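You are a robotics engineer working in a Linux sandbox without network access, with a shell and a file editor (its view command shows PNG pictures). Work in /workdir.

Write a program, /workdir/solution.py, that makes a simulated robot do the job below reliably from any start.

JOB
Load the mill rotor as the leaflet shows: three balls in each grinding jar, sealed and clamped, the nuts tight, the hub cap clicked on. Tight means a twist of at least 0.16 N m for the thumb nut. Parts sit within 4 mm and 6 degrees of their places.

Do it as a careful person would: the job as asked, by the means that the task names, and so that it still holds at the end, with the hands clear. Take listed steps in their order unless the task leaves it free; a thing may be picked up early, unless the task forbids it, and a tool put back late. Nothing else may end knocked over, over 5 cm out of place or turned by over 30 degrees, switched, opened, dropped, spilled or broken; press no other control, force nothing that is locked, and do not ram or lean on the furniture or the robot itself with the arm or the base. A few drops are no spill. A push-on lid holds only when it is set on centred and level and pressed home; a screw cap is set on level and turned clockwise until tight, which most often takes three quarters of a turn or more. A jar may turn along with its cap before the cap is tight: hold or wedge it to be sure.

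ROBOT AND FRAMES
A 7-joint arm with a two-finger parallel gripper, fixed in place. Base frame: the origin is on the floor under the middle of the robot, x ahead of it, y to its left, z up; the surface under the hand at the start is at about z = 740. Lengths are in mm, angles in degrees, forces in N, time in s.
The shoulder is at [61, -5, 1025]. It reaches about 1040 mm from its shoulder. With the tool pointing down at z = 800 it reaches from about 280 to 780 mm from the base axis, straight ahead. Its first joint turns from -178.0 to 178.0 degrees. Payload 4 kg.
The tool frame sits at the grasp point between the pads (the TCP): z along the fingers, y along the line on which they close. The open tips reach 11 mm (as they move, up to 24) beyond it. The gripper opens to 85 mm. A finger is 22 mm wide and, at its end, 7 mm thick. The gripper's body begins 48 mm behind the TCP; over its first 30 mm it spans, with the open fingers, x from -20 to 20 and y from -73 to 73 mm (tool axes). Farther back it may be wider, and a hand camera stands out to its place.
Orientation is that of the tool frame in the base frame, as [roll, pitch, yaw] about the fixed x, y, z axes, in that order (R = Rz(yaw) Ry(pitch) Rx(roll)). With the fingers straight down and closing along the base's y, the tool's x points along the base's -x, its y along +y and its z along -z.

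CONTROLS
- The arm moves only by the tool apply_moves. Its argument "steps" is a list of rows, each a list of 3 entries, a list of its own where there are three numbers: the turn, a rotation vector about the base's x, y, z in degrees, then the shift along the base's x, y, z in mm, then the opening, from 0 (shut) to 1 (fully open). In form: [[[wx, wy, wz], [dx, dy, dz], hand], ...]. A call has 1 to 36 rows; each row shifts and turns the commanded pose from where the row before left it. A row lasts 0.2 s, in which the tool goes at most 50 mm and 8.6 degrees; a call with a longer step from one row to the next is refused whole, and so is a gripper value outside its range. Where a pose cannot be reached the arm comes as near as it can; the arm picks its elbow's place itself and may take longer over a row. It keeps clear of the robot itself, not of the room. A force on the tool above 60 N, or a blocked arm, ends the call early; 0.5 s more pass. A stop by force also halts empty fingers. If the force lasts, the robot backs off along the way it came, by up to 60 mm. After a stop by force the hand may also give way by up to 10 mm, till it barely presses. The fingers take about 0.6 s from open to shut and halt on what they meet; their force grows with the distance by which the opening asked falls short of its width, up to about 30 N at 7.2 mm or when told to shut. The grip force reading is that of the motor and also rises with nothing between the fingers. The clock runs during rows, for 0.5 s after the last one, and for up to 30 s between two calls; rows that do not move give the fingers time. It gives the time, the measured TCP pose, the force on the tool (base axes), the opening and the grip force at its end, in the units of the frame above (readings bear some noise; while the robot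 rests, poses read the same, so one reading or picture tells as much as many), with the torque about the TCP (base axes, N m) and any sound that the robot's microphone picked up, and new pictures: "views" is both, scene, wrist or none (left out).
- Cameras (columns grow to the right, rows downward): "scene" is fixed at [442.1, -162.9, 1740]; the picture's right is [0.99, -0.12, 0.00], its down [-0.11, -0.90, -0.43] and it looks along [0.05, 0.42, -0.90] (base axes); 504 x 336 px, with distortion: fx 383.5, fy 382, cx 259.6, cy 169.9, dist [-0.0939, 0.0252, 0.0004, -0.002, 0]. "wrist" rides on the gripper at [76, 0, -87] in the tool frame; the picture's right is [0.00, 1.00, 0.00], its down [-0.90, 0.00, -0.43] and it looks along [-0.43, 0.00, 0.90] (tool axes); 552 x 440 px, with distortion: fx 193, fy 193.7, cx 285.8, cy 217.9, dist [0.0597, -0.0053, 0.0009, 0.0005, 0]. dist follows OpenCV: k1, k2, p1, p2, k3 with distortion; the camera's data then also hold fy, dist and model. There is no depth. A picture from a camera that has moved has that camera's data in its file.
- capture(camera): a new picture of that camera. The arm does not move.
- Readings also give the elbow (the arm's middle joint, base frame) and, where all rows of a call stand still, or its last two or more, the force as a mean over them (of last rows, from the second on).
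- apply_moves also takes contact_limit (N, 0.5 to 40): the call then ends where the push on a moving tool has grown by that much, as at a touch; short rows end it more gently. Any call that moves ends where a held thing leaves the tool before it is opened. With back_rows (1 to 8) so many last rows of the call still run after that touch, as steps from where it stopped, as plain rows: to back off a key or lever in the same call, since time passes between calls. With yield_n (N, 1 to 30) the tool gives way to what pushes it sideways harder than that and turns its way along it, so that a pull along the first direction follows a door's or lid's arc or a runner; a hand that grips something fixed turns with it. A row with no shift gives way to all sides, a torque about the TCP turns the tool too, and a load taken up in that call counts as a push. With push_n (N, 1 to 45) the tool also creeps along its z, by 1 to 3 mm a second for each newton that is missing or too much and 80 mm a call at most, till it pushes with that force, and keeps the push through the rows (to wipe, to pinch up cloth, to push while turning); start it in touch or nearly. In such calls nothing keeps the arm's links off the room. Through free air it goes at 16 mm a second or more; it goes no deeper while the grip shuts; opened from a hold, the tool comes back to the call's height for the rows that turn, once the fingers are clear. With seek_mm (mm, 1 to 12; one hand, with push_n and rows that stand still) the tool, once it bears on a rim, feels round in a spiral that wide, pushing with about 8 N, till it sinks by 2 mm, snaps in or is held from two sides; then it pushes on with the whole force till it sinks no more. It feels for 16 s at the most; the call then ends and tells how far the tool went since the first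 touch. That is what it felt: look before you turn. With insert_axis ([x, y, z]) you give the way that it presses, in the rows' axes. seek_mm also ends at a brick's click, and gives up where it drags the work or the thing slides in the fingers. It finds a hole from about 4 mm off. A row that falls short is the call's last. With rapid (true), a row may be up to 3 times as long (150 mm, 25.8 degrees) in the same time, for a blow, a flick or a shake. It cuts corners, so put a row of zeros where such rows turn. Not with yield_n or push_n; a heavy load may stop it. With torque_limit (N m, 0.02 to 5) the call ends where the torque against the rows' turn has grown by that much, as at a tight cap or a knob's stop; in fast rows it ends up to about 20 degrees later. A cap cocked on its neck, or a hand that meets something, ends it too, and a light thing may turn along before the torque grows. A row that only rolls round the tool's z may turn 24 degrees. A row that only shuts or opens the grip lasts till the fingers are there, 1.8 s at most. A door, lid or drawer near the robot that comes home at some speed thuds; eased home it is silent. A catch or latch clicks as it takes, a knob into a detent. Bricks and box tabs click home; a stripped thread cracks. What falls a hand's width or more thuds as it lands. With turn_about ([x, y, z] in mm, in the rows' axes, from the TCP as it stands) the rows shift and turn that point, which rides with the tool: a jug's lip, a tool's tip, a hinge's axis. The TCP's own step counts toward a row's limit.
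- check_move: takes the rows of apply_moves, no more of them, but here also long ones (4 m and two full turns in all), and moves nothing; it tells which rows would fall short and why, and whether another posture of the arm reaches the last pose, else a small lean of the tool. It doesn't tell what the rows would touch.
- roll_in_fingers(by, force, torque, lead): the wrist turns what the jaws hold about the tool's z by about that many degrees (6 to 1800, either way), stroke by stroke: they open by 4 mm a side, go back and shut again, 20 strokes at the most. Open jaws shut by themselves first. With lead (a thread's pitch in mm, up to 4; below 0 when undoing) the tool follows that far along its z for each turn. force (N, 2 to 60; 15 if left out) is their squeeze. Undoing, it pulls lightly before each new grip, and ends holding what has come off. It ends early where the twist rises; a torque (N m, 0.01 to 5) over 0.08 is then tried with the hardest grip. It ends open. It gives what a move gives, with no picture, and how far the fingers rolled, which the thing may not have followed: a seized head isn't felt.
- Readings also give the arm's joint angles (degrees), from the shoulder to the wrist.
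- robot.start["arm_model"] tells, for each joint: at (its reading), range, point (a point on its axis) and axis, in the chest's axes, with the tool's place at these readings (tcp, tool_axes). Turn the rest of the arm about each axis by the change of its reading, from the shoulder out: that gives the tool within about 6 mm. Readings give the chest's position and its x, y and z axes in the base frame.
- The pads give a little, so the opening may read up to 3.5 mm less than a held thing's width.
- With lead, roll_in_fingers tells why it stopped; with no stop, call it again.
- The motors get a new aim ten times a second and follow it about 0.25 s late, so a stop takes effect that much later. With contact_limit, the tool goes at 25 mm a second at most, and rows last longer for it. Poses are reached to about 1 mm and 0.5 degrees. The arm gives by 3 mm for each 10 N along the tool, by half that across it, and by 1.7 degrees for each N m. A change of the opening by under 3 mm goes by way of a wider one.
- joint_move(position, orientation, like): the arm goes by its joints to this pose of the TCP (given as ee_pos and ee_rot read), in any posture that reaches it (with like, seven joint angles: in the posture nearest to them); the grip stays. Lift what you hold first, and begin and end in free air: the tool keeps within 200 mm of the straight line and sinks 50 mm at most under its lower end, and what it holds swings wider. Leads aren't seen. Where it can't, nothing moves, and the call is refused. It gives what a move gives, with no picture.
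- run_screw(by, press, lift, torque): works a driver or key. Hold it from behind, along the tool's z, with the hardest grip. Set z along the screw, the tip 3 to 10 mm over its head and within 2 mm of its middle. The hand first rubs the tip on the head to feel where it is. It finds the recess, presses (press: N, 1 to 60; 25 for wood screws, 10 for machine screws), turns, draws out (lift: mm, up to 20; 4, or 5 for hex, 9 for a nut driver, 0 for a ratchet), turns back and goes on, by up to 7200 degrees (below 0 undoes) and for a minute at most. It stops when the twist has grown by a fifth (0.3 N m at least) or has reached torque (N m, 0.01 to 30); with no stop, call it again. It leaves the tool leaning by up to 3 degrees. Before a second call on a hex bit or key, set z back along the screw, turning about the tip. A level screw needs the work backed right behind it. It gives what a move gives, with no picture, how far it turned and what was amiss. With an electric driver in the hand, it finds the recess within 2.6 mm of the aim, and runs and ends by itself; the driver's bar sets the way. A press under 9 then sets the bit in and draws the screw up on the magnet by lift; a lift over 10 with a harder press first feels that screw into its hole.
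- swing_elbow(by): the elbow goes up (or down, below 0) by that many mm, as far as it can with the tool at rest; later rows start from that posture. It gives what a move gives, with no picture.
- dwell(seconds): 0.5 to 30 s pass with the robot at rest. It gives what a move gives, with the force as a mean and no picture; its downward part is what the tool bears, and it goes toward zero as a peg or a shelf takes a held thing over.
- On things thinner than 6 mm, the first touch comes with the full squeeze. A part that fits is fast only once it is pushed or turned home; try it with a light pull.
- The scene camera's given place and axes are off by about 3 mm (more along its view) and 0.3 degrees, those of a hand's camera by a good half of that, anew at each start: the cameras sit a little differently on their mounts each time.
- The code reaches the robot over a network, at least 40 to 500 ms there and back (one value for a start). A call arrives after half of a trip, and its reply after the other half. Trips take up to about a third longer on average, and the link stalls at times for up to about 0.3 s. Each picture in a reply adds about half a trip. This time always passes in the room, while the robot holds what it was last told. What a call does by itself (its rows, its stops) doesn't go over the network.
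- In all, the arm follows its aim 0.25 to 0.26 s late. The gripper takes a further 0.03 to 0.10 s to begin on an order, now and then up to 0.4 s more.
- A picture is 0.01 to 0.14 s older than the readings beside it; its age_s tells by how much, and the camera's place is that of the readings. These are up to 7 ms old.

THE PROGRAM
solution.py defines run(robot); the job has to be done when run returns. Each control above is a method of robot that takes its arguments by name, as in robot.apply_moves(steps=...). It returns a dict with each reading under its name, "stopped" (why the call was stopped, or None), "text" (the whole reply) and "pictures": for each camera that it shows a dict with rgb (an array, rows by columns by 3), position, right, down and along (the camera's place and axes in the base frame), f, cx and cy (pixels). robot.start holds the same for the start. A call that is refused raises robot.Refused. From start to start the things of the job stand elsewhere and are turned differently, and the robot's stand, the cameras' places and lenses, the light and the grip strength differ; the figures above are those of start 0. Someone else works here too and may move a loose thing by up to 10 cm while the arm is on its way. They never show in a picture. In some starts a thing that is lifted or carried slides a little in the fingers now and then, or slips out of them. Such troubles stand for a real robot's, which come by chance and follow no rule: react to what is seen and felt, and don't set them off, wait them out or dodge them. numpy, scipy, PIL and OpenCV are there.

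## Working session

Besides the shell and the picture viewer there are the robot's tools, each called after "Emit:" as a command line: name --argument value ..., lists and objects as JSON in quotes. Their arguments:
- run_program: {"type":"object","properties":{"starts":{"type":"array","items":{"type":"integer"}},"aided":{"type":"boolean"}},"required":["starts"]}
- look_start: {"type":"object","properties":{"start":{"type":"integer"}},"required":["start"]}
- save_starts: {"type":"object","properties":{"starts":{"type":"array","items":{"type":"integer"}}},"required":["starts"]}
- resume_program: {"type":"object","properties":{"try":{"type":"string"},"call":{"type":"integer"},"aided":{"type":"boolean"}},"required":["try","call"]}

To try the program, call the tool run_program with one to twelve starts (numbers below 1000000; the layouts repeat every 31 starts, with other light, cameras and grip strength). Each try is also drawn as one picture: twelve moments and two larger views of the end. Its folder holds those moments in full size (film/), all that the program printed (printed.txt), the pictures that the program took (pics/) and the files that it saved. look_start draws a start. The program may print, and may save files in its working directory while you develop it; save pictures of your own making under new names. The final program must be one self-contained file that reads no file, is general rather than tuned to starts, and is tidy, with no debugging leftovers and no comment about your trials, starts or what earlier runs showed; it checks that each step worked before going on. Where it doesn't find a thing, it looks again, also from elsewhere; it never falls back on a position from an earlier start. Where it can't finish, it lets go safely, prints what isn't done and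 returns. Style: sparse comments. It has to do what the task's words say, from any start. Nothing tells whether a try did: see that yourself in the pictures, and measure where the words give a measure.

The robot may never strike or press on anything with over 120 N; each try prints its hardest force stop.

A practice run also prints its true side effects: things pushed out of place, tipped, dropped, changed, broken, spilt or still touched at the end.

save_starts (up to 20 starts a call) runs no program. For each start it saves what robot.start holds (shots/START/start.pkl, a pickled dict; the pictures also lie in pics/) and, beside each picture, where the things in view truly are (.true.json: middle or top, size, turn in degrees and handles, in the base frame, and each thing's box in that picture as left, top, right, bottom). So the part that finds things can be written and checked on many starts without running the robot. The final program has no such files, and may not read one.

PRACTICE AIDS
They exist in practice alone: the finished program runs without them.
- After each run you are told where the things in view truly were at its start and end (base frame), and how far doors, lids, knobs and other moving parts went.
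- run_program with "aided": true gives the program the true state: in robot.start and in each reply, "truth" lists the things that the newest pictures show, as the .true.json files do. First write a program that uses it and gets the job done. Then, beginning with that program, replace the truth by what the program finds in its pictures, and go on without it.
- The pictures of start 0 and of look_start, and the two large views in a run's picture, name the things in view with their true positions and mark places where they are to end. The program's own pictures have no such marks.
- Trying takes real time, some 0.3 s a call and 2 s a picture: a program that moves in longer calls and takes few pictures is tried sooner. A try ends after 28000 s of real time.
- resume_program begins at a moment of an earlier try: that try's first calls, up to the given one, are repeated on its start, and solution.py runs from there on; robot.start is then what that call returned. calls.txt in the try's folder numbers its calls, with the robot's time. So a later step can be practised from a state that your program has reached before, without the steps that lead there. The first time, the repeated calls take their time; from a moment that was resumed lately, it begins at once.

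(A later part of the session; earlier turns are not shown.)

```bash
cd /workdir/dev; cat src/a_core.py src/a_parts.py src/b_view.py
```

```text
"""Loads the mill rotor: hub cap, jars, balls, seal rings, lids, clamp bars and thumb nuts.

Lengths are in mm and angles in degrees. The hand's attitude is a heading (the side that its
camera is on), a tilt (how far the fingers swing towards that heading) and a bank about the heading.
"""
import math
import re
from collections import Counter, namedtuple
from contextlib import suppress
from functools import lru_cache
from itertools import product

import cv2
import numpy as np
from scipy import ndimage
from scipy.spatial.transform import Rotation

UP = np.array([0., 0., 1.])
TABLE = 740.
SHOULDER = np.array([60., 0., 1025.])
NEAREST, FARTHEST, MOST_ROLL = 255., 727., 150.
LINKS = UPPER_ARM, FOREARM, WRIST_TO_TCP = 420.8, 314.4, 309.5
FULL_GAP = 85.3


# ---------------------------------------------------------------- geometry

def rot(vector):
    return Rotation.from_rotvec(np.radians(vector)).as_matrix()


def way(angle):
    a = np.radians(angle)
    return np.stack([np.cos(a), np.sin(a), 0 * a], -1)


def wrap(angle, period=360.):
    return (angle + period / 2) % period - period / 2


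def azimuth(p):
    return math.degrees(math.atan2(p[1] - SHOULDER[1], p[0] - SHOULDER[0]))


def apart(p, q):
    return math.hypot(p[0] - q[0], p[1] - q[1])


def at_height(p, height):
    return np.array([p[0], p[1], TABLE + height])


class Pose(namedtuple('Pose', 'tcp heading tilt bank', defaults=[0.])):
    @classmethod
    def of(cls, tcp, axes, near):
        """The pose with these axes, its heading counted near a given one."""
        heading, (x, y, z) = math.degrees(math.atan2(axes[0, 1], -axes[1, 1])), axes[2]
        return cls(tcp, near + wrap(heading - near), math.degrees(math.atan2(x, -z)), -math.degrees(math.asin(y)))

    @property
    def axes(self):
        c, s = math.cos(math.radians(self.heading)), math.sin(math.radians(self.heading))
        ct, st = math.cos(math.radians(self.tilt)), math.sin(math.radians(self.tilt))
        axes = np.array([[c * ct, s, c * st], [s * ct, -c, s * st], [st, 0., -ct]])
        return rot(self.bank * way(self.heading)) @ axes if self.bank else axes

    @property
    def wrist(self):
        """The wrist's place as seen from the shoulder."""
        return self.tcp - WRIST_TO_TCP * self.axes[:, 2] - SHOULDER

    @property
    def strain(self):
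        """A cost for a wrist that, with the elbow up, is nearly straight, bent back or bent too far."""
        wrist, span = self.wrist, np.linalg.norm(self.wrist)
        crook = math.acos((span ** 2 + FOREARM ** 2 - UPPER_ARM ** 2) / (2 * span * FOREARM))
        slope = math.asin(wrist[2] / span) - crook
        x, y, z = (math.cos(slope) * way(azimuth(wrist + SHOULDER)) + math.sin(slope) * UP) @ self.axes
        bend, roll = math.degrees(math.atan2(math.hypot(x, y), z)), math.degrees(math.atan2(y, x))
        twist = abs(wrap(roll - self.heading + azimuth(self.tcp)))
        return max(22 - bend, 0) / 8 + max(bend - 100, 0) / 3 + max(twist - 60, 0) / 40

    def turn_to(self, other):
        return math.dist(self[1:], other[1:])

    def shifted(self, shift):
        return self._replace(tcp=self.tcp + shift)

    def at_level(self, z):
        return self.shifted(UP * (z - self.tcp[2]))

    def towards(self, other, share):
        return Pose(*(a + (b - a) * share for a, b in zip(self, other)))

    def reachable(self, margin=0.):
        return (NEAREST <= np.linalg.norm(self.wrist) <= FARTHEST - margin
                and abs(self.heading - azimuth(self.tcp)) <= MOST_ROLL)

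    def within_reach(self):
        """The nearest pose on the same level that the arm can take."""
        level, rise = self.wrist * [1, 1, 0], self.wrist[2]
        least, most = (math.sqrt(max(r ** 2 - rise ** 2, 0)) for r in (NEAREST + 10, FARTHEST - 2))
        return self.shifted(level * (np.clip(np.linalg.norm(level), least, most) / np.linalg.norm(level) - 1))


def tip_depth(gap):
    """How far the finger tips stand beyond the TCP at this opening."""
    return math.sqrt(57.15 ** 2 - (gap / 2 - 5.3) ** 2) - 32.39


def hand_boxes(gap, shut=None):
    """Boxes (x0, x1, y0, y1, z0, z1) that hold the hand, and its fingers' sweep down to shut."""
    shut = gap if shut is None else shut
    tip, inner, outer = tip_depth(shut), shut / 2, gap / 2
    boxes = [(-20, 20, -40, 40, -90, -48), (66, 100, -15, 15, -112, -82), (38, 75, -15, 15, -125, -105),
             (38, 80, -45, 45, -160, -130), (-55, -38, -20, 20, -125, -85), (-38, 38, -38, 38, -160, -85),
             (-45, 45, -45, 45, -330, -160)]
    knuckle, joint = np.array([63 + gap / 12, -70 - gap / 3.5]), np.array([outer + 32, tip_depth(gap) - 57])
    links = [(half, inner, outer + thick, tip - high, tip - low)
             for half, thick, low, high in ((11, 7.5, 0, 16), (11, 13, 16, 30), (14, 22, 30, 44), (20, 31, 44, 110))]
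    links += [(14, outer + 24, y, -102, z + 12) for y, z in np.linspace(joint, knuckle, 5)[1:]]
    return boxes + [(-half, half, *ys, z0, z1) for half, y0, y1, z0, z1 in links for ys in ((y0, y1), (-y1, -y0))]


def circle(radius, z, x=0., y=0., side=0, count=None):
    """Outline rows: point, tangent and the side it counts on (1 facing the eye, -1 away, 0 both)."""
    count = count or int(np.clip(radius * 2.5, 16, 120))
    angles = np.arange(count) * 360. / count
    return np.hstack([way(angles) * radius + [x, y, z], way(angles + 90), np.full((count, 1), side)])


def segment(a, b, count, side=0):
    a, b = np.array(a, float), np.array(b, float)
    return np.hstack([np.linspace(a, b, count), np.tile([*(b - a) / np.linalg.norm(b - a), side], (count, 1))])


def placed(outline, foot, axes=np.eye(3)):
    return np.hstack([outline[:, :3] @ axes.T + foot, outline[:, 3:6] @ axes.T, outline[:, 6:]])


# ---------------------------------------------------------------- the parts

# outline: the edges that show while it is upright; grips: (width, lowest tip height);
# looks: (tint, height, inner radius, outer radius, wanted);
# sections: (radius, bottom, top), the widest first; bores: (radius, height)
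Kind = namedtuple('Kind', 'name count radius height outline looks grips sections bores')

BAR_HALF, BAR_HOLE = 56., 43.
BAR_CORNERS = np.array([(11, -52, 0), (11, 52, 0), (7, 56, 0), (-7, 56, 0),
                        (-11, 52, 0), (-11, -52, 0), (-7, -56, 0), (7, -56, 0)], float)
BAR_OUTLINE = np.vstack([segment(BAR_CORNERS[i] + z * UP, BAR_CORNERS[i + 1] + z * UP, (24, 8)[i // 2 % 2], side)
                         for i in (0, 2, 4, 6) for z, side in ((11.5, -1), (.5, 1))]
                        + [circle(5.1, 12, 0, y) for y in (-BAR_HOLE, BAR_HOLE)])

CAP = Kind('hub cap', 1, 12, 18, np.vstack([circle(11.6, 16.5, side=-1), circle(11.8, .5, side=1)]),
           [('blue', 16, 0, 10, True), ('blue', 16, 16, 22, False)],
           [(24, 3)], [(12, 0, 18)], [(4, 0)])
JAR = Kind('jar', 2, 26, 55, np.vstack([circle(20, 55), circle(17.7, 55), circle(26, 43.7, side=1)]),
           [('pale', 55, 17.5, 20.5, True), ('white', 55, 11, 15.5, False), ('table', 55, 0, 16, False),
            ('pale', 44, 30, 36, False)],
           [(52, 18), (52, 28)], [(25.9, 0, 43.7), (20.2, 43.7, 54.8)], [(17.7, 54.8)])
BALL = Kind('ball', 6, 8, 16, None, None, [(16, 2)], [(8, 0, 16)], None)
RING = Kind('seal ring', 2, 27, 5,
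            np.vstack([circle(27, 4.5, side=-1), circle(27, .5, side=1), circle(21.9, 5, side=1)]),
            [('red', 4, 22.5, 26.5, True), ('red', 4, 0, 17, False)],
            [(54, -1.7), (54, 1.5)], [(27, 0, 5)], [(21.9, 0), (21.9, 5)])
LID = Kind('lid', 2, 26.5, 22, np.vstack([circle(25.2, 14.3), circle(13.4, 21.8, side=1)]),
           [('pale', 14, 0, 20, True), ('pale', 14, 22, 24.5, True), ('pale', 14, 28, 33, False)],
           [(27.5, 15.2)], [(25.8, 0, 13.7), (13.7, 13.7, 22)], [(22.5, 0)])
BAR = Kind('clamp bar', 2, 11, 12, BAR_OUTLINE,
           [('dark', 12, 0, 10, True), ('dark', 12, 16, 22, False)],
           [(22, 2)], None, None)
NUT = Kind('thumb nut', 4, 14.4, 16, np.vstack([circle(14.2, 16), circle(4.2, 16)]),
           [('brass', 16, 6, 13, True), ('brass', 16, 18, 24, False)],
           [(28.5, 3)], [(14.2, 5, 16), (8.5, 0, 5)], [(4.2, 0), (4.2, 16)])
KINDS = (JAR, BAR, LID, RING, NUT, CAP, BALL)

TRAY_SIZES, TRAY_TOP, HOLDER_TOP = ((136, 80), (146, 64)), 8., 16.
ROTOR_RADIUS, DISC_TOP, STATION, POST, STUD_TOP = 100., 22., 58., 43., 116.
ROTOR_RIM = circle(ROTOR_RADIUS, DISC_TOP, side=-1)
STATIONS = [(x, 0.) for x in (-STATION, STATION)]
STUDS = [(x, y) for x in (-STATION, STATION) for y in (POST, -POST)]
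ROTOR_OUTLINE = np.vstack([ROTOR_RIM, circle(12.4, 39.1)]
                          + [circle(r, 36, *at, count=50) for r in (26.7, 32.2) for at in STATIONS]
                          + [circle(2.8, STUD_TOP, *at) for at in STUDS])
ROTOR_COLUMNS = ([((0, 0), ROTOR_RADIUS, DISC_TOP), ((0, 0), 12.4, 39), ((0, 0), 3.4, 46)]
                 + [(at, 32.2, 36) for at in STATIONS]
                 + [(at, radius, top) for at in STUDS for radius, top in ((6, 95), (3, STUD_TOP))])

# height: of the part's foot in its place; lead: how far above that it meets its guide;
# push: the force that seats it; guide: the outline to aim at
Seat = namedtuple('Seat', 'kind spot height lead push guide')
JAR_MOUTH = np.vstack([circle(20, 79), circle(17.7, 79)])
SEATS = ([Seat(CAP, (0., 0.), 40, 6, 16, None)]
         + [Seat(JAR, at, 24, 12, 8, np.vstack([circle(26.7, 36), circle(32.2, 36)])) for at in STATIONS]
         + [Seat(BALL, at, 80, 0, 0, JAR_MOUTH) for at in STATIONS for _ in range(3)]
         + [Seat(RING, at, 68, 11, 4, JAR_MOUTH) for at in STATIONS]
         + [Seat(LID, at, 73, 6, 12, JAR_MOUTH) for at in STATIONS]
         + [Seat(BAR, at, 95, 21, 4, None) for at in STATIONS]
         + [Seat(NUT, at, STUD_TOP, 0, 3, circle(2.8, STUD_TOP)) for at in STUDS])


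class Part:
    """The foot is the middle of a part's underside. A part that has tumbled leans towards its yaw,
    and a bar may pitch along its length as well; one that may have tumbled is suspect."""

    def __init__(self, kind, foot, yaw=0., score=0., lean=0., pitch=0.):
        self.kind, self.foot, self.score = kind, np.array(foot, float), score
        self.yaw, self.lean, self.pitch = yaw, lean, pitch
        self.suspect = self.tumbled = bool(lean or pitch)

    @classmethod
    def resting(cls, kind, spot, yaw, lean, pitch=0.):
        """A part with its middle over a spot, and its lowest point on the spot's level."""
        part = cls(kind, 0 * UP, yaw, 0., lean, pitch)
        part.foot = spot - part.ground
        return part

    @classmethod
    def centred(cls, kind, middle, axes, score=0.):
        """A part with its middle on a point, and with these axes."""
        x, y, z = axes[:, 2]
        yaw, pitch, lean = math.degrees(math.atan2(y, x)), 0., math.degrees(math.atan2(math.hypot(x, y), z))
        if kind is BAR:
            yaw, pitch, lean = Rotation.from_matrix(axes).as_euler('ZXY', degrees=True)
        return cls(kind, middle - axes[:, 2] * kind.height / 2, yaw, score, lean, pitch)

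    @property
    def axes(self):
        return Rotation.from_euler('ZXY', [self.yaw, self.pitch, self.lean], degrees=True).as_matrix()

    @property
    def middle(self):
        return self.foot + self.axes[:, 2] * self.kind.height / 2

    @property
    def ground(self):
        """The point under its middle, level with its lowest point."""
        return np.r_[self.middle[:2], self.shell()[:, 2].min()]

    @property
    def top(self):
        return self.shell()[:, 2].max()

    def is_still(self, old):
        """Whether this is a part that was found before, unchanged."""
        return self.kind is old.kind and apart(self.foot, old.foot) < 2 and self.score > max(.8 * old.score, .3)

    def distance(self, points):
        """Level distance of points from the part's axis, or from a bar's middle line."""
        d = points[..., :2] - self.middle[:2]
        along, half = way(self.yaw)[:2], apart(self.foot, self.middle)
        if self.kind is BAR:
            along, half = way(self.yaw + 90)[:2], BAR_HALF - 7
        return np.linalg.norm(d - np.clip(d @ along, -half, half)[..., None] * along, axis=-1)

    def shell(self):
        """Points along the part's edges."""
        if self.kind is BAR:
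            edge = np.vstack([np.linspace(a, b, 24) for a, b in zip(BAR_CORNERS, np.roll(BAR_CORNERS, 1, 0))])
            edges = [edge, edge + UP * BAR.height]
        else:
            edges = [circle(radius, z)[:, :3] for radius, *ends in self.kind.sections for z in ends]
        return np.vstack(edges) @ self.axes.T + self.foot


class Rotor(namedtuple('Rotor', 'centre yaw')):
    def point(self, spot, height):
        return self.centre + rot(UP * self.yaw) @ [*spot, height]

    def part_in(self, seat):
        return Part(seat.kind, self.point(seat.spot, seat.height), self.yaw)

# ---------------------------------------------------------------- pictures

def sample(image, uv):
    flat = uv.reshape(-1, 2).astype(np.float32)
    padded = np.vstack([flat, np.zeros((-len(flat) % 1024, 2), np.float32)]).reshape(-1, 1024, 2)
    out = cv2.remap(image, padded, None, cv2.INTER_LINEAR, borderMode=cv2.BORDER_CONSTANT)
    return out.reshape(-1, *image.shape[2:])[:len(flat)].reshape(*uv.shape[:-1], *image.shape[2:])


def ramp(x, zero, one):
    return np.clip((x - zero) / (one - zero), 0, 1).astype(np.float32)


TINTS = {
    'table': lambda warm, rosy, light: ramp(warm, .2, .12) * ramp(warm, -.35, -.25),
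    'grey': lambda warm, rosy, light: (ramp(warm, .08, .18) * ramp(warm, .65, .5) * ramp(rosy - warm / 2, -.13, -.07)
                                       * ramp(light, -.5, -.3) * ramp(light, .85, .7)),
    'pale': lambda warm, rosy, light: ramp(warm, .1, .18) * ramp(warm, .55, .42) * ramp(light, -.15, .1),
    'white': lambda warm, rosy, light: ramp(warm, .1, .18) * ramp(warm, .7, .55) * ramp(light, .25, .45),
    'dark': lambda warm, rosy, light: ramp(warm, .1, .2) * ramp(warm, .6, .5) * ramp(light, .05, -.25),
    'yellow': lambda warm, rosy, light: ramp(warm - rosy, .45, .65),
    'brass': lambda warm, rosy, light: np.maximum(ramp(warm - rosy, .45, .65), .5 * ramp(light, .52, .62)),
    'red': lambda warm, rosy, light: ramp(rosy, .35, .55) * ramp(warm - rosy, .6, .45),
    'blue': lambda warm, rosy, light: ramp(warm, -.2, -.35),
}


class View:
    """A picture and its camera. The hand's camera is placed by the arm's readings and its mount."""

    def __init__(self, picture, tcp=None, axes=None, gap=None, mount=None):
        self.picture, self.tcp, self.tool = picture, tcp, axes
        self.rgb = cv2.GaussianBlur(picture['rgb'].astype(np.float32), (0, 0), .6)
        self.free = np.zeros(self.rgb.shape[:2], np.float32)
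        self.free[3:-3, 3:-3] = 1
        if mount is None:
            self.eye = np.array(picture['position'], float)
            self.axes = np.array([picture['right'], picture['down'], picture['along']], float).T
        else:
            self.set_mount(mount)
            self.mask_hand(gap)

    def balance(self, table=None):
        """Expresses the colours against the table's, of which the logarithm is given."""
        log = np.log(self.rgb + 6) - (np.zeros(3) if table is None else table).astype(np.float32)
        warm, rosy, light = log[..., 0] - log[..., 2], log[..., 0] - log[..., 1], log[..., 1]
        on_table = (abs(warm) < .1) & (self.free > 0)
        if on_table.sum() > 2000:
            light = light - np.median(light[on_table])
        if table is not None:
            warm = np.where(light > .4, np.maximum(warm, .3 * ramp(light, .4, .55)), warm)
        self.colours = np.dstack([warm, rosy, light, self.free]).astype(np.float32)
        return self

    def tint(self, name, points):
        """How much the points show a tint, and how good the view of them is."""
        *colour, free = np.moveaxis(sample(self.colours, self.project(points)), -1, 0)
        x, y, z = np.moveaxis(self.eye.astype(points.dtype) - points, -1, 0)
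        square = x * x + y * y + z * z
        steep = z * z / square
        return TINTS[name](*colour), (free > .99) * (steep > .25) * steep ** 2 * 1e5 / square

    def set_mount(self, mount):
        self.eye, self.axes = self.tcp + self.tool @ mount[:3], self.tool @ rot(mount[3:])

    def mask_hand(self, gap):
        for x0, x1, y0, y1, z0, z1 in hand_boxes(gap):
            if z1 > -60:
                corners = np.array([(x, y, z) for x in (x0, x1) for y in (y0, y1) for z in (max(z0, -85), z1)])
                self.hide(self.tcp + corners @ self.tool.T)

    def hide(self, points):
        """Leaves out the part of the picture that these points enclose."""
        border = cv2.convexHull(np.round(self.project(points, fold=True)).astype(np.int32))
        cv2.fillConvexPoly(self.free, border, 0.)
        cv2.polylines(self.free, [border], True, 0., 4)

    def project(self, points, fold=False):
        x, y, z = np.moveaxis((points - self.eye.astype(points.dtype)) @ self.axes.astype(points.dtype), -1, 0)
        depth = np.maximum(z, np.sqrt(x * x + y * y) / 20 + 1e-3)
        x, y = x / depth, y / depth
        r = np.minimum(x * x + y * y, 5.)
        pic = self.picture
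        k1, k2, p1, p2, k3 = pic.get('dist', (0,) * 5)
        g = 1 + r * (k1 + r * (k2 + r * k3))
        u = pic['f'] * (x * g + 2 * p1 * x * y + p2 * (r + 2 * x * x)) + pic['cx']
        v = pic.get('fy', pic['f']) * (y * g + p1 * (r + 2 * y * y) + 2 * p2 * x * y) + pic['cy']
        uv = np.stack([u, v], -1)
        return uv if fold else np.where((r < 5)[..., None], uv, -99.)

    def sees(self, points):
        return sample(self.free, self.project(points)) > .99

    def normals(self, outline):
        uv = self.project(outline[..., :3])
        t = self.project(outline[..., :3] + .1 * outline[..., 3:6]) - uv
        t /= np.linalg.norm(t, axis=-1, keepdims=True) + 1e-9
        back = self.eye - outline[..., :3]
        facing = back[..., 0] * outline[..., 4] - back[..., 1] * outline[..., 3]
        seen = (sample(self.free, uv) > .99) & (facing * outline[..., 6] >= 0)
        return uv, np.stack([t[..., 1], -t[..., 0]], -1), seen

    def edge_strength(self, outlines, blur=.6):
        """For each of several outlines, how well edges run along it, give or take so many pixels."""
        uv, normal, seen = self.normals(outlines)
        across, along = (np.linalg.norm(sample(self.rgb, uv + blur * d) - sample(self.rgb, uv - blur * d), axis=-1)
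                         for d in (normal, normal[..., ::-1] * [1, -1]))
        return (seen * np.maximum(across - along, 0) / (across + 10)).sum(-1) / np.maximum(seen.sum(-1), 12)

    def edges(self, outline, window):
        """The strongest edge within so many pixels across each point of an outline."""
        uv, normal, seen = self.normals(outline)
        steps = np.arange(-window - .75, window + .76, .25)
        profile = sample(self.rgb, uv[:, None] + steps[None, :, None] * normal[:, None])
        slope = np.linalg.norm(profile[:, 4:] - profile[:, :-4], axis=2)
        best = slope.argmax(1)
        k, rows = np.clip(best, 1, slope.shape[1] - 2), np.arange(len(uv))
        a, b, c = slope[rows, k - 1], slope[rows, k], slope[rows, k + 1]
        shift = steps[k + 2] + .25 * np.clip((a - c) / (2 * (a - 2 * b + c) - 1e-9), -1, 1)
        return uv + shift[:, None] * normal, normal, seen & (k == best) & (b > 7), seen


def fit_edges(views, outline_of, guess, spread, windows=(3, 2, 1.5, 1, 1)):
    """Fits outline_of(x, view) to the edges; gives x and the share of the outline that lies on one."""
    x = guess = np.array(guess, float)
    prior = np.array(spread, float) ** -2.

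    def misses(x, found):
        return np.concatenate([((v.project(outline_of(x, v)[:, :3]) - uv) * normal).sum(1)[good]
                               for v, (uv, normal, good, _) in zip(views, found)])

    for window in windows:
        found = [v.edges(outline_of(x, v), window) for v in views]
        miss = misses(x, found)
        jacobian = np.stack([(misses(x + d, found) - miss) / .01 for d in .01 * np.eye(len(x))], 1)
        step = 0 * x
        for scale in np.geomspace(window, .25, 8):
            weighted = jacobian.T * 2 / (1 + ((miss + jacobian @ step) / scale) ** 2)
            step = -np.linalg.solve(weighted @ jacobian + np.diag(prior), weighted @ miss + prior * (x - guess))
        x = x + step
    seen = sum(f[3].sum() for f in found)
    return x, (abs(misses(x, found)) < .6).sum() / max(seen, 12)
```

```bash
cd /workdir/dev; cat src/c_find.py
```

```text
# ---------------------------------------------------------------- finding things

class Grid:
    """A square of level cells."""

    def __init__(self, centre, half, cell):
        self.origin, self.cell = np.array(centre[:2]) - half, cell
        steps = np.arange(0, 2 * half + 1e-6, cell)
        self.xy = np.stack(np.meshgrid(*(o + steps for o in self.origin), indexing='ij'), -1)

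    def points(self, height):
        return np.dstack([self.xy, np.full(self.xy.shape[:2], TABLE + height)]).astype(np.float32)

    def read(self, image, points):
        index = np.clip(np.round((points[..., :2] - self.origin) / self.cell).astype(int), 0, len(image) - 1)
        return image[index[..., 0], index[..., 1]]

    def window(self, centre, half):
        low, high = (np.maximum((centre[:2] + d - self.origin) / self.cell, 0).astype(int) for d in (-half, half))
        return slice(low[0], high[0]), slice(low[1], high[1])

    def disc(self, radius):
        return cv2.getStructuringElement(cv2.MORPH_ELLIPSE, (2 * round(radius / self.cell) + 1,) * 2)

    def widened(self, mask, margin):
        return cv2.dilate(mask.astype(np.uint8), self.disc(margin)) > 0

    def mosaic(self, views, tint, height):
        """A tint on a level plane, as the views' weighted mean, and the weight."""
        points, total, weights = self.points(height), 0, 0
        for share, weight in (v.tint(tint, points) for v in views):
            total, weights = total + share * weight, weights + weight
        return total / (weights + 1e-6), weights

    def change(self, views, earlier, height):
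        """How different a level plane looks from what earlier views from the same places show."""
        pairs = [pair for pair in product(views, earlier) if math.dist(pair[0].eye, pair[1].eye) < 30]
        points, total, weights = self.points(height), 1e-6 * (not pairs), 1e-6
        for pair in pairs:
            now, before = (sample(v.colours, v.project(points))[..., :3] for v in pair)
            weight = np.minimum(*(v.tint('table', points)[1] for v in pair))
            total, weights = total + weight * ramp(np.linalg.norm(now - before, axis=-1), .08, .22), weights + weight
        return total / weights

    def open_table(self, views, height):
        """Cells through which some view shows the bare table."""
        found = (v.tint('table', self.points(height)) for v in views)
        return np.any([(share > .6) & (weight > 0) for share, weight in found], 0)

    def band_mean(self, image, shape, inner, outer):
        reach = round((outer + (BAR_HALF if shape.kind is BAR else 0)) / self.cell) + 1
        distance = shape.distance(Grid((0, 0), reach * self.cell, self.cell).xy)
        kernel = np.clip(np.minimum(distance - inner + self.cell * (inner == 0), outer - distance)
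                         / self.cell + .5, 0, 1)
        return cv2.filter2D(image.astype(np.float32), -1, kernel / kernel.sum())

    def peaks(self, score, least, spacing, most):
        tops = np.argwhere((score >= cv2.dilate(score, self.disc(spacing))) & (score > least))
        return sorted(map(tuple, tops), key=lambda i: -score[i])[:most]


def level_shifts(reach, step):
    return Grid((0, 0), reach, step).points(-TABLE).reshape(-1, 3)


def best_shift(views, outline, shifts):
    """The shift that lays an outline best on the edges in the views."""
    outlines = outline + np.pad(shifts, ((0, 0), (0, 4)))[:, None]
    return shifts[np.sum([v.edge_strength(outlines) for v in views], 0).argmax()]


def best_views(views, point):
    weights = [v.tint('table', point[None])[1][0] for v in views]
    return [views[k] for k in np.argsort(weights)[-4:] if weights[k] > .1 * max(weights)]


def fit_upright(part, views, reach=0, spread=(3, 3, .01)):
    """Fits a part that stands upright to the edges in the views; gives the share that fits."""
    def outline_of(x, view):
        return placed(part.kind.outline, x[:3], rot(UP * x[3]))

    x = np.array([*part.foot, part.yaw])
    for windows in ((3, 2), (1.5, 1.2, 1, 1)) if part.kind is BAR else ((2, 1.5, 1.2, 1, 1),):
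        if reach:
            x[:3] += best_shift(views, outline_of(x, None), level_shifts(reach, .8))
        x, share = fit_edges(views, outline_of, x, [*spread, 5 if part.kind is BAR else .01], windows)
    part.foot, part.yaw = x[:3], x[3]
    return share


def bar_outline_from(eye):
    """The edges of those faces of a bar that are turned towards an eye."""
    levels, rows = (0, BAR.height), []
    shown = [z for z in levels if (eye[2] - z) * (z - BAR.height / 2) > 0]
    for a, b in zip(BAR_CORNERS, np.roll(BAR_CORNERS, -1, 0)):
        facing = np.cross(b - a, eye - a)[2] < 0
        count = round(np.linalg.norm(b - a) / 3)
        rows += [segment(a + z * UP, b + z * UP, count) for z in (levels if facing else shown)]
    return np.vstack(rows + [circle(5.1, z, 0, y) for z in shown for y in (-BAR_HOLE, BAR_HOLE)])


def outline_from(part, eye):
    """The edges and flanks of a part that show from an eye, in the part's own frame."""
    kind, eye = part.kind, (eye - part.foot) @ part.axes
    if kind is BAR:
        return bar_outline_from(eye)
    rows = [circle(radius, z, count=40) for radius, *ends in kind.sections for z in ends]
    rows += [circle(radius, z, count=20) for radius, z in kind.bores]
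    for (radius, bottom, top), side in product(kind.sections, (-1, 1)):
        angle = math.atan2(eye[1], eye[0]) + side * math.acos(radius / max(math.hypot(*eye[:2]), radius))
        flank = radius * way(math.degrees(angle))
        rows.append(segment(flank + (bottom + 1) * UP, flank + (top - 1) * UP, round(8 * (top - bottom) / kind.radius)))
    rows = np.vstack(rows)
    rays = eye - rows[:, :3]
    probes = rows[:, :3] + np.geomspace(1, 40, 8)[:, None, None] * rays / np.linalg.norm(rays, axis=1, keepdims=True)
    off_axis, along = np.linalg.norm(probes[..., :2], axis=-1), probes[..., 2]
    return rows[~np.any([(off_axis < radius - .1) & (bottom < along) & (along < top)
                         for radius, bottom, top in kind.sections], (0, 1))]


def fit_attitude(part, views, windows):
    """Fits a part's place and axes to the edges in the views, and scores it."""
    outlines = {view: outline_from(part, view.eye) - np.r_[UP * part.kind.height / 2, np.zeros(4)] for view in views}
    axes, spread = part.axes, [4, 4, 4, 10, 10, 10] if part.kind is BAR else [4, 4, 1, 10, 10, .01]
    x, share = fit_edges(views, lambda x, view: placed(outlines[view], x[:3], axes @ rot(x[3:])),
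                         [*part.middle, 0, 0, 0], spread, windows)
    return Part.centred(part.kind, x[:3], axes @ rot(x[3:]), share)


def dark_space(views, grid, witnesses=2):
    """How dark each cell looks, level by level, where so many views show it dark."""
    levels = []
    for height in np.arange(0, 130, grid.cell):
        shares, weights = np.array([v.tint('dark', grid.points(height)) for v in views]).swapaxes(0, 1)
        mean = ((shares * weights).sum(0) + 1e-6) / (weights.sum(0) + 1e-6)
        levels.append(mean * np.sort(shares * (weights > 0), 0)[-witnesses] if witnesses else mean)
    return np.dstack(levels)


def dark_lines(dark, grid, allowed, most):
    """Rough guesses of bars: lines of their length through dark space."""
    cells = np.argwhere((dark > .5) & allowed[..., None])
    inside = [(0, y, 0) for y in (-51, -45, -30, -10, 10, 30, 45, 51)]
    outside = [(x, y, z) for x, z in ((-20, 0), (20, 0), (0, -18), (0, 18)) for y in (-42, 42)]
    outside += [(0, -66, 0), (0, 66, 0)]
    attitudes = [Part(BAR, 0 * UP, yaw, pitch=pitch).axes for yaw in range(0, 180, 6) for pitch in range(-56, 57, 8)]
    scores = np.array([[ndimage.map_coordinates(dark, (cells[:, None] + probes @ axes.T / grid.cell).T, order=0).mean(0)
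                        for probes in (inside, outside)] for axes in attitudes])
    scores = scores[:, 0] - scores[:, 1] - cells[:, 2] * grid.cell / 800
    middles, best, guesses = cells * grid.cell + [*grid.origin, TABLE], scores.max(0), []
    while len(guesses) < most and best.max(initial=0) > .25:
        i = best.argmax()
        guesses.append(Part.centred(BAR, middles[i], attitudes[scores[:, i].argmax()], best[i]))
        best[(guesses[-1].distance(middles) < 16) & (abs(middles[:, 2] - middles[i, 2]) < 10)] = 0
    return guesses


def find_bars_anyhow(views, dark, grid, allowed, most):
    """Bars in whatever attitude and at whatever height, the likeliest first."""
    def refined(guess, lean):
        part = Part.centred(BAR, guess.middle, guess.axes @ rot([0, lean, 0]))
        shifts = np.array(list(product(range(-8, 9, 2), repeat=3))) @ part.axes.T
        strength = sum(v.edge_strength(placed(outline_from(part, v.eye), part.foot, part.axes)[::2]
                                       + np.pad(shifts, ((0, 0), (0, 4)))[:, None],
                                       2 * v.picture['f'] / np.linalg.norm(v.eye - part.foot)) for v in good)
        part.foot += shifts[strength.argmax()]
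        return fit_attitude(fit_attitude(part, good, (5, 4, 3, 2)), good, (2, 1.5, 1.2, 1))

    found = []
    for guess in dark_lines(dark, grid, allowed, most):
        good = best_views(views, guess.middle)
        if good:
            fits = [refined(guess, lean) for lean in (0, 45, 90, 135)]
            log('bar', guess.middle, round(guess.yaw), round(guess.pitch), round(guess.score, 2), *[f'{p.score:.2f}/{wrap(p.lean, 180):.0f}/{p.pitch:.0f}/{p.ground[2]:.0f}' for p in fits])  #DBG
            best = max(fits, key=lambda p: p.score)
            lean, pitch = wrap(best.lean, 180), best.pitch
            found.append(Part.resting(BAR, at_height(best.middle, max(best.ground[2] - TABLE, 0)), best.yaw,
                                      lean * (abs(lean) > 10), pitch * (abs(pitch) > 3)))
            found[-1].score = best.score * float(ramp(best.ground[2] - TABLE, -8, -3))
    return distinct(found)


def find_anyhow(views, kind, spot, reach):
    """The round part, in whatever attitude, that best explains the edges near a spot on its rest."""
    def slid(spot, yaw, lean, reach, step):
        part, shifts = Part.resting(kind, spot, yaw, lean), np.pad(level_shifts(reach, step), ((0, 0), (0, 4)))
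        strength = sum(v.edge_strength(placed(outline_from(part, v.eye), part.foot, part.axes)[::2] + shifts[:, None],
                                       .8 * step * v.picture['f'] / np.linalg.norm(v.eye - spot)) for v in views)
        return Part(kind, part.foot + shifts[strength.argmax(), :3], yaw, strength.max(), lean)

    views, step = best_views(views, spot + UP * kind.radius), 1 + kind.radius / 12
    if not views:
        return Part(kind, spot)
    guesses, fits = [], []
    for lean, count in ((0, 1), (25, 12), (50, 18), (90, 30), (130, 18), (155, 12), (180, 1)):
        turned = [slid(spot, yaw, lean, reach, step) for yaw in np.arange(0, 360, 360 / count)]
        guesses += sorted(turned, key=lambda p: -p.score)[:1 + count // 6]
    for guess in guesses:
        under = at_height(guess.middle, spot[2] - TABLE)
        part = max((slid(under, guess.yaw + turn, guess.lean, 2 * step, step / 3) for turn in (0, -4, 4)),
                   key=lambda p: p.score)
        part = fit_attitude(fit_attitude(part, views, (3, 2.5, 2)), views, (2, 1.5, 1.2, 1))
        part.score *= float(ramp(abs(part.ground[2] - spot[2]), 6, 2))
        part.score *= 1 if abs(wrap(part.lean, 90)) < 12 or kind is RING else .85
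        if kind is JAR and part.lean < 12:  # its flank mirrors the table, but its rim is plain to see
            part.score = max(part.score, .6 * fit_upright(Part(kind, at_height(part.middle, spot[2] - TABLE)), views))
        fits.append(part)
    log('anyhow', kind.name, spot, *[f'{p.score:.2f}/{p.lean:.0f}/{p.yaw:.0f}' for p in sorted(fits, key=lambda p: -p.score)[:6]])  #DBG
    best = max(fits, key=lambda p: p.score)
    yaw, lean = (best.yaw + 180, 180 - best.lean) if kind is RING and best.lean > 90 else (best.yaw, best.lean)
    square = 5 if kind is RING else 12
    lean = 0. if lean < square else 180. if lean > 180 - square else lean
    level = spot[2] if abs(wrap(lean, 90)) < 12 else max(best.ground[2], TABLE)
    part = Part.resting(kind, at_height(best.middle, level - TABLE), yaw, lean)
    part.score = best.score
    return part


def ball_likeness(view, centres):
    """A ball is a grey disc with a glint in it and something else all round it."""
    rays = view.eye - centres
    rays /= np.linalg.norm(rays, axis=1, keepdims=True)
    side = np.cross(rays, view.axes[:, 0])
    side /= np.linalg.norm(side, axis=1, keepdims=True)
    frames = np.stack([side, np.cross(rays, side), rays], 1)
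    rings = np.stack([circle(r, 0, count=16)[:, :3] for r in (1, 2.5, 4, 6, 11)])
    colours = sample(view.colours, view.project(centres[:, None, None] + rings @ frames[:, None]))
    core, body, around = colours[:, :3], colours[:, 3], colours[:, 4]
    glint = ramp(core[..., 2].max((1, 2)) - body[..., 2].max(1), .04, .28)
    grey = TINTS['grey'](*np.moveaxis(body[..., :3], -1, 0)).mean(1)
    contrast = ramp(np.linalg.norm((body - around) * [1, 0, .6, 0], axis=-1), .05, .16).mean(1)
    return glint * grey ** 2 * contrast


def find_balls(views, grid, rest, allowed):
    """Balls that rest at a height, the likeliest first."""
    def likeness(centres):
        weights = np.sqrt([view.tint('grey', centres)[1] for view in views])
        total = np.zeros(len(centres))
        for view, weight in zip(views, weights):
            if weight.any():
                total[weight > 0] += weight[weight > 0] * ball_likeness(view, centres[weight > 0])
        return total / (weights.sum(0) + .15)

    height, found = rest + BALL.radius, []
    cells = allowed & (grid.mosaic(views, 'grey', height)[0] + grid.mosaic(views, 'white', height)[0] > .4)
    score = np.zeros(cells.shape, np.float32)
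    if cells.any():
        lots = np.array_split(grid.points(height)[cells], math.ceil(cells.sum() / 2000))
        score[cells] = np.concatenate([likeness(lot) for lot in lots])
    for i in grid.peaks(score, .06, BALL.radius, 20):
        centres = Grid(grid.xy[i], 3, .5).points(height).reshape(-1, 3)
        fine = likeness(centres)
        found.append(Part(BALL, centres[fine >= .8 * fine.max()].mean(0) - BALL.radius * UP, 0, fine.max()))
    return distinct(found)


def balls_in(view, jar):
    """Seen from above, each ball in a jar is a bright spot with a dark ring all round it."""
    grid = Grid(jar.foot, 14, .5)
    centres = grid.points(jar.foot[2] - TABLE + 11)[:, :, None]
    core, ring = (sample(view.colours, view.project(centres + circle(r, 0)[:, :3]))[..., 2] for r in (1, 5.5))
    spots = (core.mean(-1) - ring.max(-1)) * (jar.distance(grid.xy) < 13.5)
    log('spots', [round(float(spots[i]), 2) for i in grid.peaks(spots, .02, 10, 5)])  #DBG
    return len(grid.peaks(spots, .22, 10, 3))


def ring_is_cocked(view, foot):
    """A ring that has not gone down shows red over the jar's mouth or well outside it."""
    shares = [view.tint('red', foot + circle(radius, z)[:, :3]) for radius, z in ((19, 11), (32, 2.5))]
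    return sum((share * (weight > 0)).mean() for share, weight in shares) > .1


def find_parts(views, grid, kind, rest, allowed=True, reach=0):
    """Parts of a kind that stand upright at a height, the likeliest first."""
    if kind is BALL:
        return find_balls(views, grid, rest, allowed)
    mosaics = {key: grid.mosaic(views, key[0], rest + key[1]) for key in {look[:2] for look in kind.looks}}
    yaws = np.arange(0, 180, 6.) if kind is BAR else [0.]
    scores = np.ones((len(yaws), *grid.xy.shape[:2]), np.float32)
    for score, yaw in zip(scores, yaws):
        shape = Part(kind, (0, 0, 0), yaw)
        for tint, height, inner, outer, wanted in kind.looks:
            share, weight = mosaics[tint, height]
            seen = grid.band_mean(weight > 0, shape, inner, outer)
            mean = grid.band_mean(share, shape, inner, outer) / np.maximum(seen, .4)
            score *= (mean if wanted else 1 - mean) * (seen > .3)
    best, found = scores.max(0) * allowed, []
    for i in grid.peaks(best, .15, kind.radius, 40):
        part = Part(kind, at_height(grid.xy[i], rest), yaws[scores[:, i[0], i[1]].argmax()])
        good = best_views(views, part.foot + UP * kind.height)
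        if good:
            share = fit_upright(part, good, reach)
            part.score = share * math.sqrt(best[i])
            part.dbg = (round(share, 2), round(float(best[i]), 2), len(good))  #DBG
            found.append(part)
    return distinct(found)


def distinct(parts):
    kept = []
    for part in sorted(parts, key=lambda p: -p.score):
        if all(p.distance(part.middle) > .7 * (p.kind.radius + part.kind.radius) for p in kept):
            kept.append(part)
    return kept


def spot_rotor(views):
    """The middle of the largest yellow disc, roughly, or None."""
    grid = Grid(SHOULDER + [450, 0, 0], 700, 5)
    yellow = np.max([share * (weight > 0) for share, weight in
                     (v.tint('yellow', grid.points(DISC_TOP)) for v in views)], 0)
    shape = Part(NUT, (0, 0, 0))
    score = grid.band_mean(yellow, shape, 0, ROTOR_RADIUS) - grid.band_mean(yellow, shape, 110, 130)
    tops = grid.peaks(score, .2, ROTOR_RADIUS, 1)
    return at_height(grid.xy[tops[0]], 0) if tops else None


def table_colour(views, centre):
    """The logarithm of the table's colour: the bluer half of what surrounds the rotor."""
    points = np.vstack([circle(r, 0)[:, :3] for r in range(125, 230, 5)]) + centre
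    log = np.log(np.vstack([sample(v.rgb, v.project(points))[v.sees(points)] for v in views]) + 6)
    blue = log[:, 2] - log[:, 0]
    return np.median(log[blue > np.median(blue)], 0)


def rotor_yaw(views, centre):
    """The direction in which the two sockets break the disc's yellow."""
    band = np.vstack([circle(29.5, 36, x) for x in (-STATION, STATION)])[:, :3]
    yaws = np.arange(0, 180, 1.)
    points = np.array([band @ rot(UP * yaw).T + centre for yaw in yaws])
    shares, weights = np.array([v.tint('yellow', points) for v in views]).swapaxes(0, 1)
    yellow = (shares * weights).sum((0, 2)) / (weights.sum((0, 2)) + 1e-6)
    return yaws[ndimage.gaussian_filter1d(yellow, 2, mode='wrap').argmin()]


def find_leaflet(views, centre):
    """The direction from the rotor square to the leaflet's foot, and that foot's distance."""
    grid = Grid(centre, 360, 2)
    table, white = grid.mosaic(views, 'table', 0)[0], grid.mosaic(views, 'white', 0)[0]
    best = (-1, 0, 0)
    depths = np.arange(104, 260, 2.)
    for angle in azimuth(centre) + np.arange(-110, 110, 1.):
        line = centre + depths[:, None, None] * way(angle) + np.linspace(-180, 180, 60)[:, None] * way(angle + 90)
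        step = 3 * way(angle)
        score = (grid.read(table, line - step) * grid.read(white, line + step) * grid.read(white, line + 12 * step))
        best = max(best, (score.mean(1).max(), angle, depths[score.mean(1).argmax()]))
    return best[1:] if best[0] > .15 else None


def find_trays(views, grid, allowed):
    """The cells under the light trays that balls and rings are laid out on."""
    def beyond(xy, size, yaw):
        return (abs(xy @ rot(UP * yaw)[:2, :2]) - np.divide(size, 2)).max(-1)

    light = np.minimum(grid.mosaic(views, 'pale', TRAY_TOP)[0] + grid.mosaic(views, 'white', TRAY_TOP)[0]
                       + grid.mosaic(views, 'red', HOLDER_TOP)[0], 1).astype(np.float32)
    trays, offsets = np.zeros(light.shape, bool), Grid((0, 0), 46 * grid.cell, grid.cell).xy
    for size in TRAY_SIZES:
        free, matches = allowed & ~grid.widened(trays, 20), []
        for yaw in range(0, 180, 2):
            inside, widened = (ramp(beyond(offsets, size, yaw) - margin, 1, -1) for margin in (0, 8))
            border = widened - inside
            score = free * cv2.filter2D(light, -1, inside / inside.sum() - border / border.sum())
            matches.append((score.max(), yaw, score.argmax()))
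        score, yaw, cell = max(matches)
        log('tray', size, round(float(score), 2), yaw, grid.xy.reshape(-1, 2)[cell])  #DBG
        if score > .4:
            trays |= beyond(grid.xy - grid.xy.reshape(-1, 2)[cell], size, yaw) < 1
    return trays


def leaflet_heights(grid, centre, leaflet, bare, table):
    """Leaflets lean back from the first one's line or from behind it, wherever the table does not go on."""
    direction, foot = leaflet
    depth, across = ((grid.xy - centre[:2]) @ way(direction + a)[:2] for a in (0, -90))
    columns = np.round((across - across.min()) / grid.cell).astype(int)
    heights, count = np.zeros(bare.shape, np.float32), columns.max() + 1
    for line in foot + np.arange(0, 70, 6):
        strip = (depth > line + 2) & (depth < line + 30)
        shut = np.bincount(columns[strip], ~bare[strip], count) >= .6 * np.bincount(columns[strip], None, count)
        shut[:columns[table].min() + 8] = False
        behind = ndimage.binary_opening(shut, iterations=15, border_value=1)[columns] & (depth > line - 2)
        heights[behind] = np.maximum(heights, np.minimum((depth - line + 4) * math.sqrt(3), 275))[behind]
    return heights


def hull(mask):
    filled = np.zeros(mask.shape, np.uint8)
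    cv2.fillConvexPoly(filled, cv2.convexHull(cv2.findNonZero(mask.astype(np.uint8))), 1)
    return filled > 0


def opened(mask, disc):
    return cv2.morphologyEx(mask.astype(np.uint8), cv2.MORPH_OPEN, disc) > 0


class Bench:
    """What a set of views shows: the loose parts, and the heights of all that stands around them.
    Given the first such survey, it also looks for parts that have fallen since."""

    def __init__(self, views, rotor, leaflet, wanted, doubted, dropped=(), fitted=(), first=None):
        self.views, centre = views, rotor.centre
        grid = self.grid = Grid(centre, 520, 2)
        from_rotor = np.linalg.norm(grid.xy - centre[:2], axis=-1)
        bare = grid.open_table(views, 0)
        labels = ndimage.label(opened(bare, grid.disc(6)))[0]
        table = self.table = hull(labels == np.bincount(labels[labels > 0]).argmax())
        self.heights = leaflet_heights(grid, centre, leaflet, bare, table)
        behind = self.heights > 0
        covered = table & ~bare & ~behind & (from_rotor > ROTOR_RADIUS + 4)
        near = (grid.widened(table, 6) & ~behind & (from_rotor > ROTOR_RADIUS - 10)
                & (np.linalg.norm(grid.xy - SHOULDER[:2], axis=-1) < FARTHEST + WRIST_TO_TCP))
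        self.trays = find_trays(views, grid, near)
        on_tray = grid.widened(self.trays, 2)
        on_disc = np.all([np.linalg.norm(grid.xy - rotor.point(at, 0)[:2], axis=-1) > 36 for at in STATIONS], 0)
        self.over_rotor = from_rotor < ROTOR_RADIUS
        on_disc &= self.over_rotor & (from_rotor > 20) & (first is not None)
        self.rests = {0: near, TRAY_TOP: on_tray & near, HOLDER_TOP: on_tray & near, DISC_TOP: on_disc}

        def keep(kind, found):
            for part in found:
                part.score *= .6 ** sum(p.kind is kind and apart(p.middle, part.middle) < 12
                                        and abs(p.ground[2] - part.ground[2]) < 4 for p in doubted)
            others = [p for p in self.parts if p.kind is not kind]
            self.dbg = {**getattr(self, 'dbg', {}), kind.name: distinct(found)}  #DBG
            self.parts = others + [p for p in distinct(found)
                                   if p.score > .2 and p in distinct(others + [p])][:wanted[kind.name]]

        self.parts = []
        for kind in (kind for kind in KINDS if wanted[kind.name]):
            rests = [rest for rest, where in self.rests.items() if where.any() and (rest != HOLDER_TOP or kind is RING)]
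            keep(kind, [part for rest in rests for part in find_parts(views, grid, kind, rest, self.rests[rest])])
        for kind in (kind for kind in KINDS if first and kind.bores and wanted[kind.name]):
            keep(kind, self.reconsider(kind, wanted[kind.name], first, near | on_disc, kind.name in dropped))
        if first and wanted[BAR.name]:
            keep(BAR, self.reconsider_bars(wanted[BAR.name], first, near | self.over_rotor, fitted))

        self.as_found = [Part(p.kind, p.foot, p.yaw, p.score) for p in self.parts]
        for part in self.parts:
            covered &= part.distance(grid.xy) > part.kind.radius + 5
        covered = opened(covered & ~on_tray, grid.disc(4))
        for height in range(8, 57, 8):
            self.heights[covered] = np.maximum(self.heights[covered], height)
            covered &= ~grid.open_table(views, height)
        self.heights[self.trays] = np.maximum(self.heights[self.trays], TRAY_TOP)
        if first:
            del self.views

    def rests_at(self, points):
        """The heights of what a part may be resting on there."""
        return [rest for rest, where in self.rests.items() if self.grid.read(where, points).any()] or [0]

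    def find_fallen(self, views, kind, spot, reach):
        if kind is BAR:
            grid = Grid(spot, 100, 4)
            near = np.linalg.norm(grid.xy - spot[:2], axis=-1) < reach
            return (find_bars_anyhow(views, dark_space(views, grid), grid, near, 3) + [Part(BAR, spot)])[0]
        near = self.rests_at(spot + circle(kind.radius, 0)[:, :3])
        found = [find_anyhow(views, kind, at_height(spot, rest), reach)
                 for rest in self.rests if min(near) <= rest <= max(near)]
        return max(found, key=lambda part: part.score)

    def reconsider_bars(self, count, first, allowed, fitted):
        """The loose bars, in any attitude wherever it has got darker since the first survey."""
        found = [part for part in self.parts if part.kind is BAR]
        if sum(part.score > .6 for part in found) >= count:
            return found
        grid = Grid(self.grid.origin + 520, 440, 4)
        fixed = np.all([old.distance(grid.xy) > old.kind.radius + 12 for old in first.as_found], 0)
        gain = np.maximum(dark_space(self.views, grid) - fixed[..., None] * dark_space(first.views, grid, 0), 0)
        return found + [part for part in find_bars_anyhow(self.views, gain, grid, self.grid.read(allowed, grid.xy), 6)
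                        if all(np.linalg.norm(part.middle - other.middle) > 8 for other in fitted + found
                               if other in fitted or other.score > .6)]

    def freshness(self, kind, first, unchanged):
        """For each cell, how much it looks as if a part of a round kind had got there since the first survey."""
        def filled(views, height):
            tint = {NUT.name: 'brass', CAP.name: 'blue', RING.name: 'red'}.get(kind.name)
            if tint:
                return grid.mosaic(views, tint, height)[0]
            (table, weight), (yellow, _) = (grid.mosaic(views, name, height) for name in ('table', 'yellow'))
            return (1 - table - yellow) * (weight > 0)

        grid, shape, maps = self.grid, Part(kind, 0 * UP), []
        vacated = np.any([old.distance(grid.xy) < old.kind.radius + 8 for old in first.as_found
                          if old not in unchanged and (old.kind is kind or old.foot[2] < TABLE + 4)], 0)
        bands = [(height, 0, .7, 1) for height in (kind.height, 1.5 * kind.radius)]
        for height, inner, outer, factor in ((5, .7, 1.05, 1), (20, 0, 1, 2)) if kind is RING else bands:
            height = height + DISC_TOP * self.over_rotor
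            gain = filled(self.views, height) - ~(vacated | self.trays | first.trays) * filled(first.views, height)
            gain *= np.maximum(grid.change(self.views, first.views, height), vacated)
            maps.append(factor * grid.band_mean(gain, shape, inner * kind.radius, outer * kind.radius))
        return np.max(maps, 0)

    def reconsider(self, kind, count, first, allowed, dropped):
        """The parts of a round kind, in any attitude wherever things have changed since the first survey."""
        def weighed(part, least):
            part.score *= max(float(ramp(grid.read(fresh, part.middle), .05, .2)), least)
            part.score *= 1 if dropped or not part.lean else .7
            return part

        grid, found = self.grid, []
        unchanged = {part: old for part, old in product(self.parts, first.as_found) if part.is_still(old)}
        fresh = self.freshness(kind, first, unchanged.values()) * allowed
        for part in (p for p in self.parts if p.kind is kind):
            if part not in unchanged:
                other = weighed(self.find_fallen(self.views, kind, part.foot, 8), 0)
                part = other if other.lean and other.score > .42 else weighed(part, .6 if dropped else .9)
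            found.append(part)
        searched = [part for part in self.parts + found if part.score > .4 or part in unchanged]
        for _ in range(5):
            untried = fresh * np.all([p.distance(grid.xy) > p.kind.radius + .6 * kind.radius for p in searched], 0)
            if sum(part.score > .4 or part in unchanged for part in distinct(found)) >= count or untried.max() < .1:
                break
            spot = at_height(grid.xy[np.unravel_index(untried.argmax(), fresh.shape)], 0)
            log('fresh', kind.name, spot, untried.max())  #DBG
            found.append(weighed(self.find_fallen(self.views, kind, spot, .8 * kind.radius), 0))
            searched += [found[-1], Part(BALL, spot)]
        return found
```

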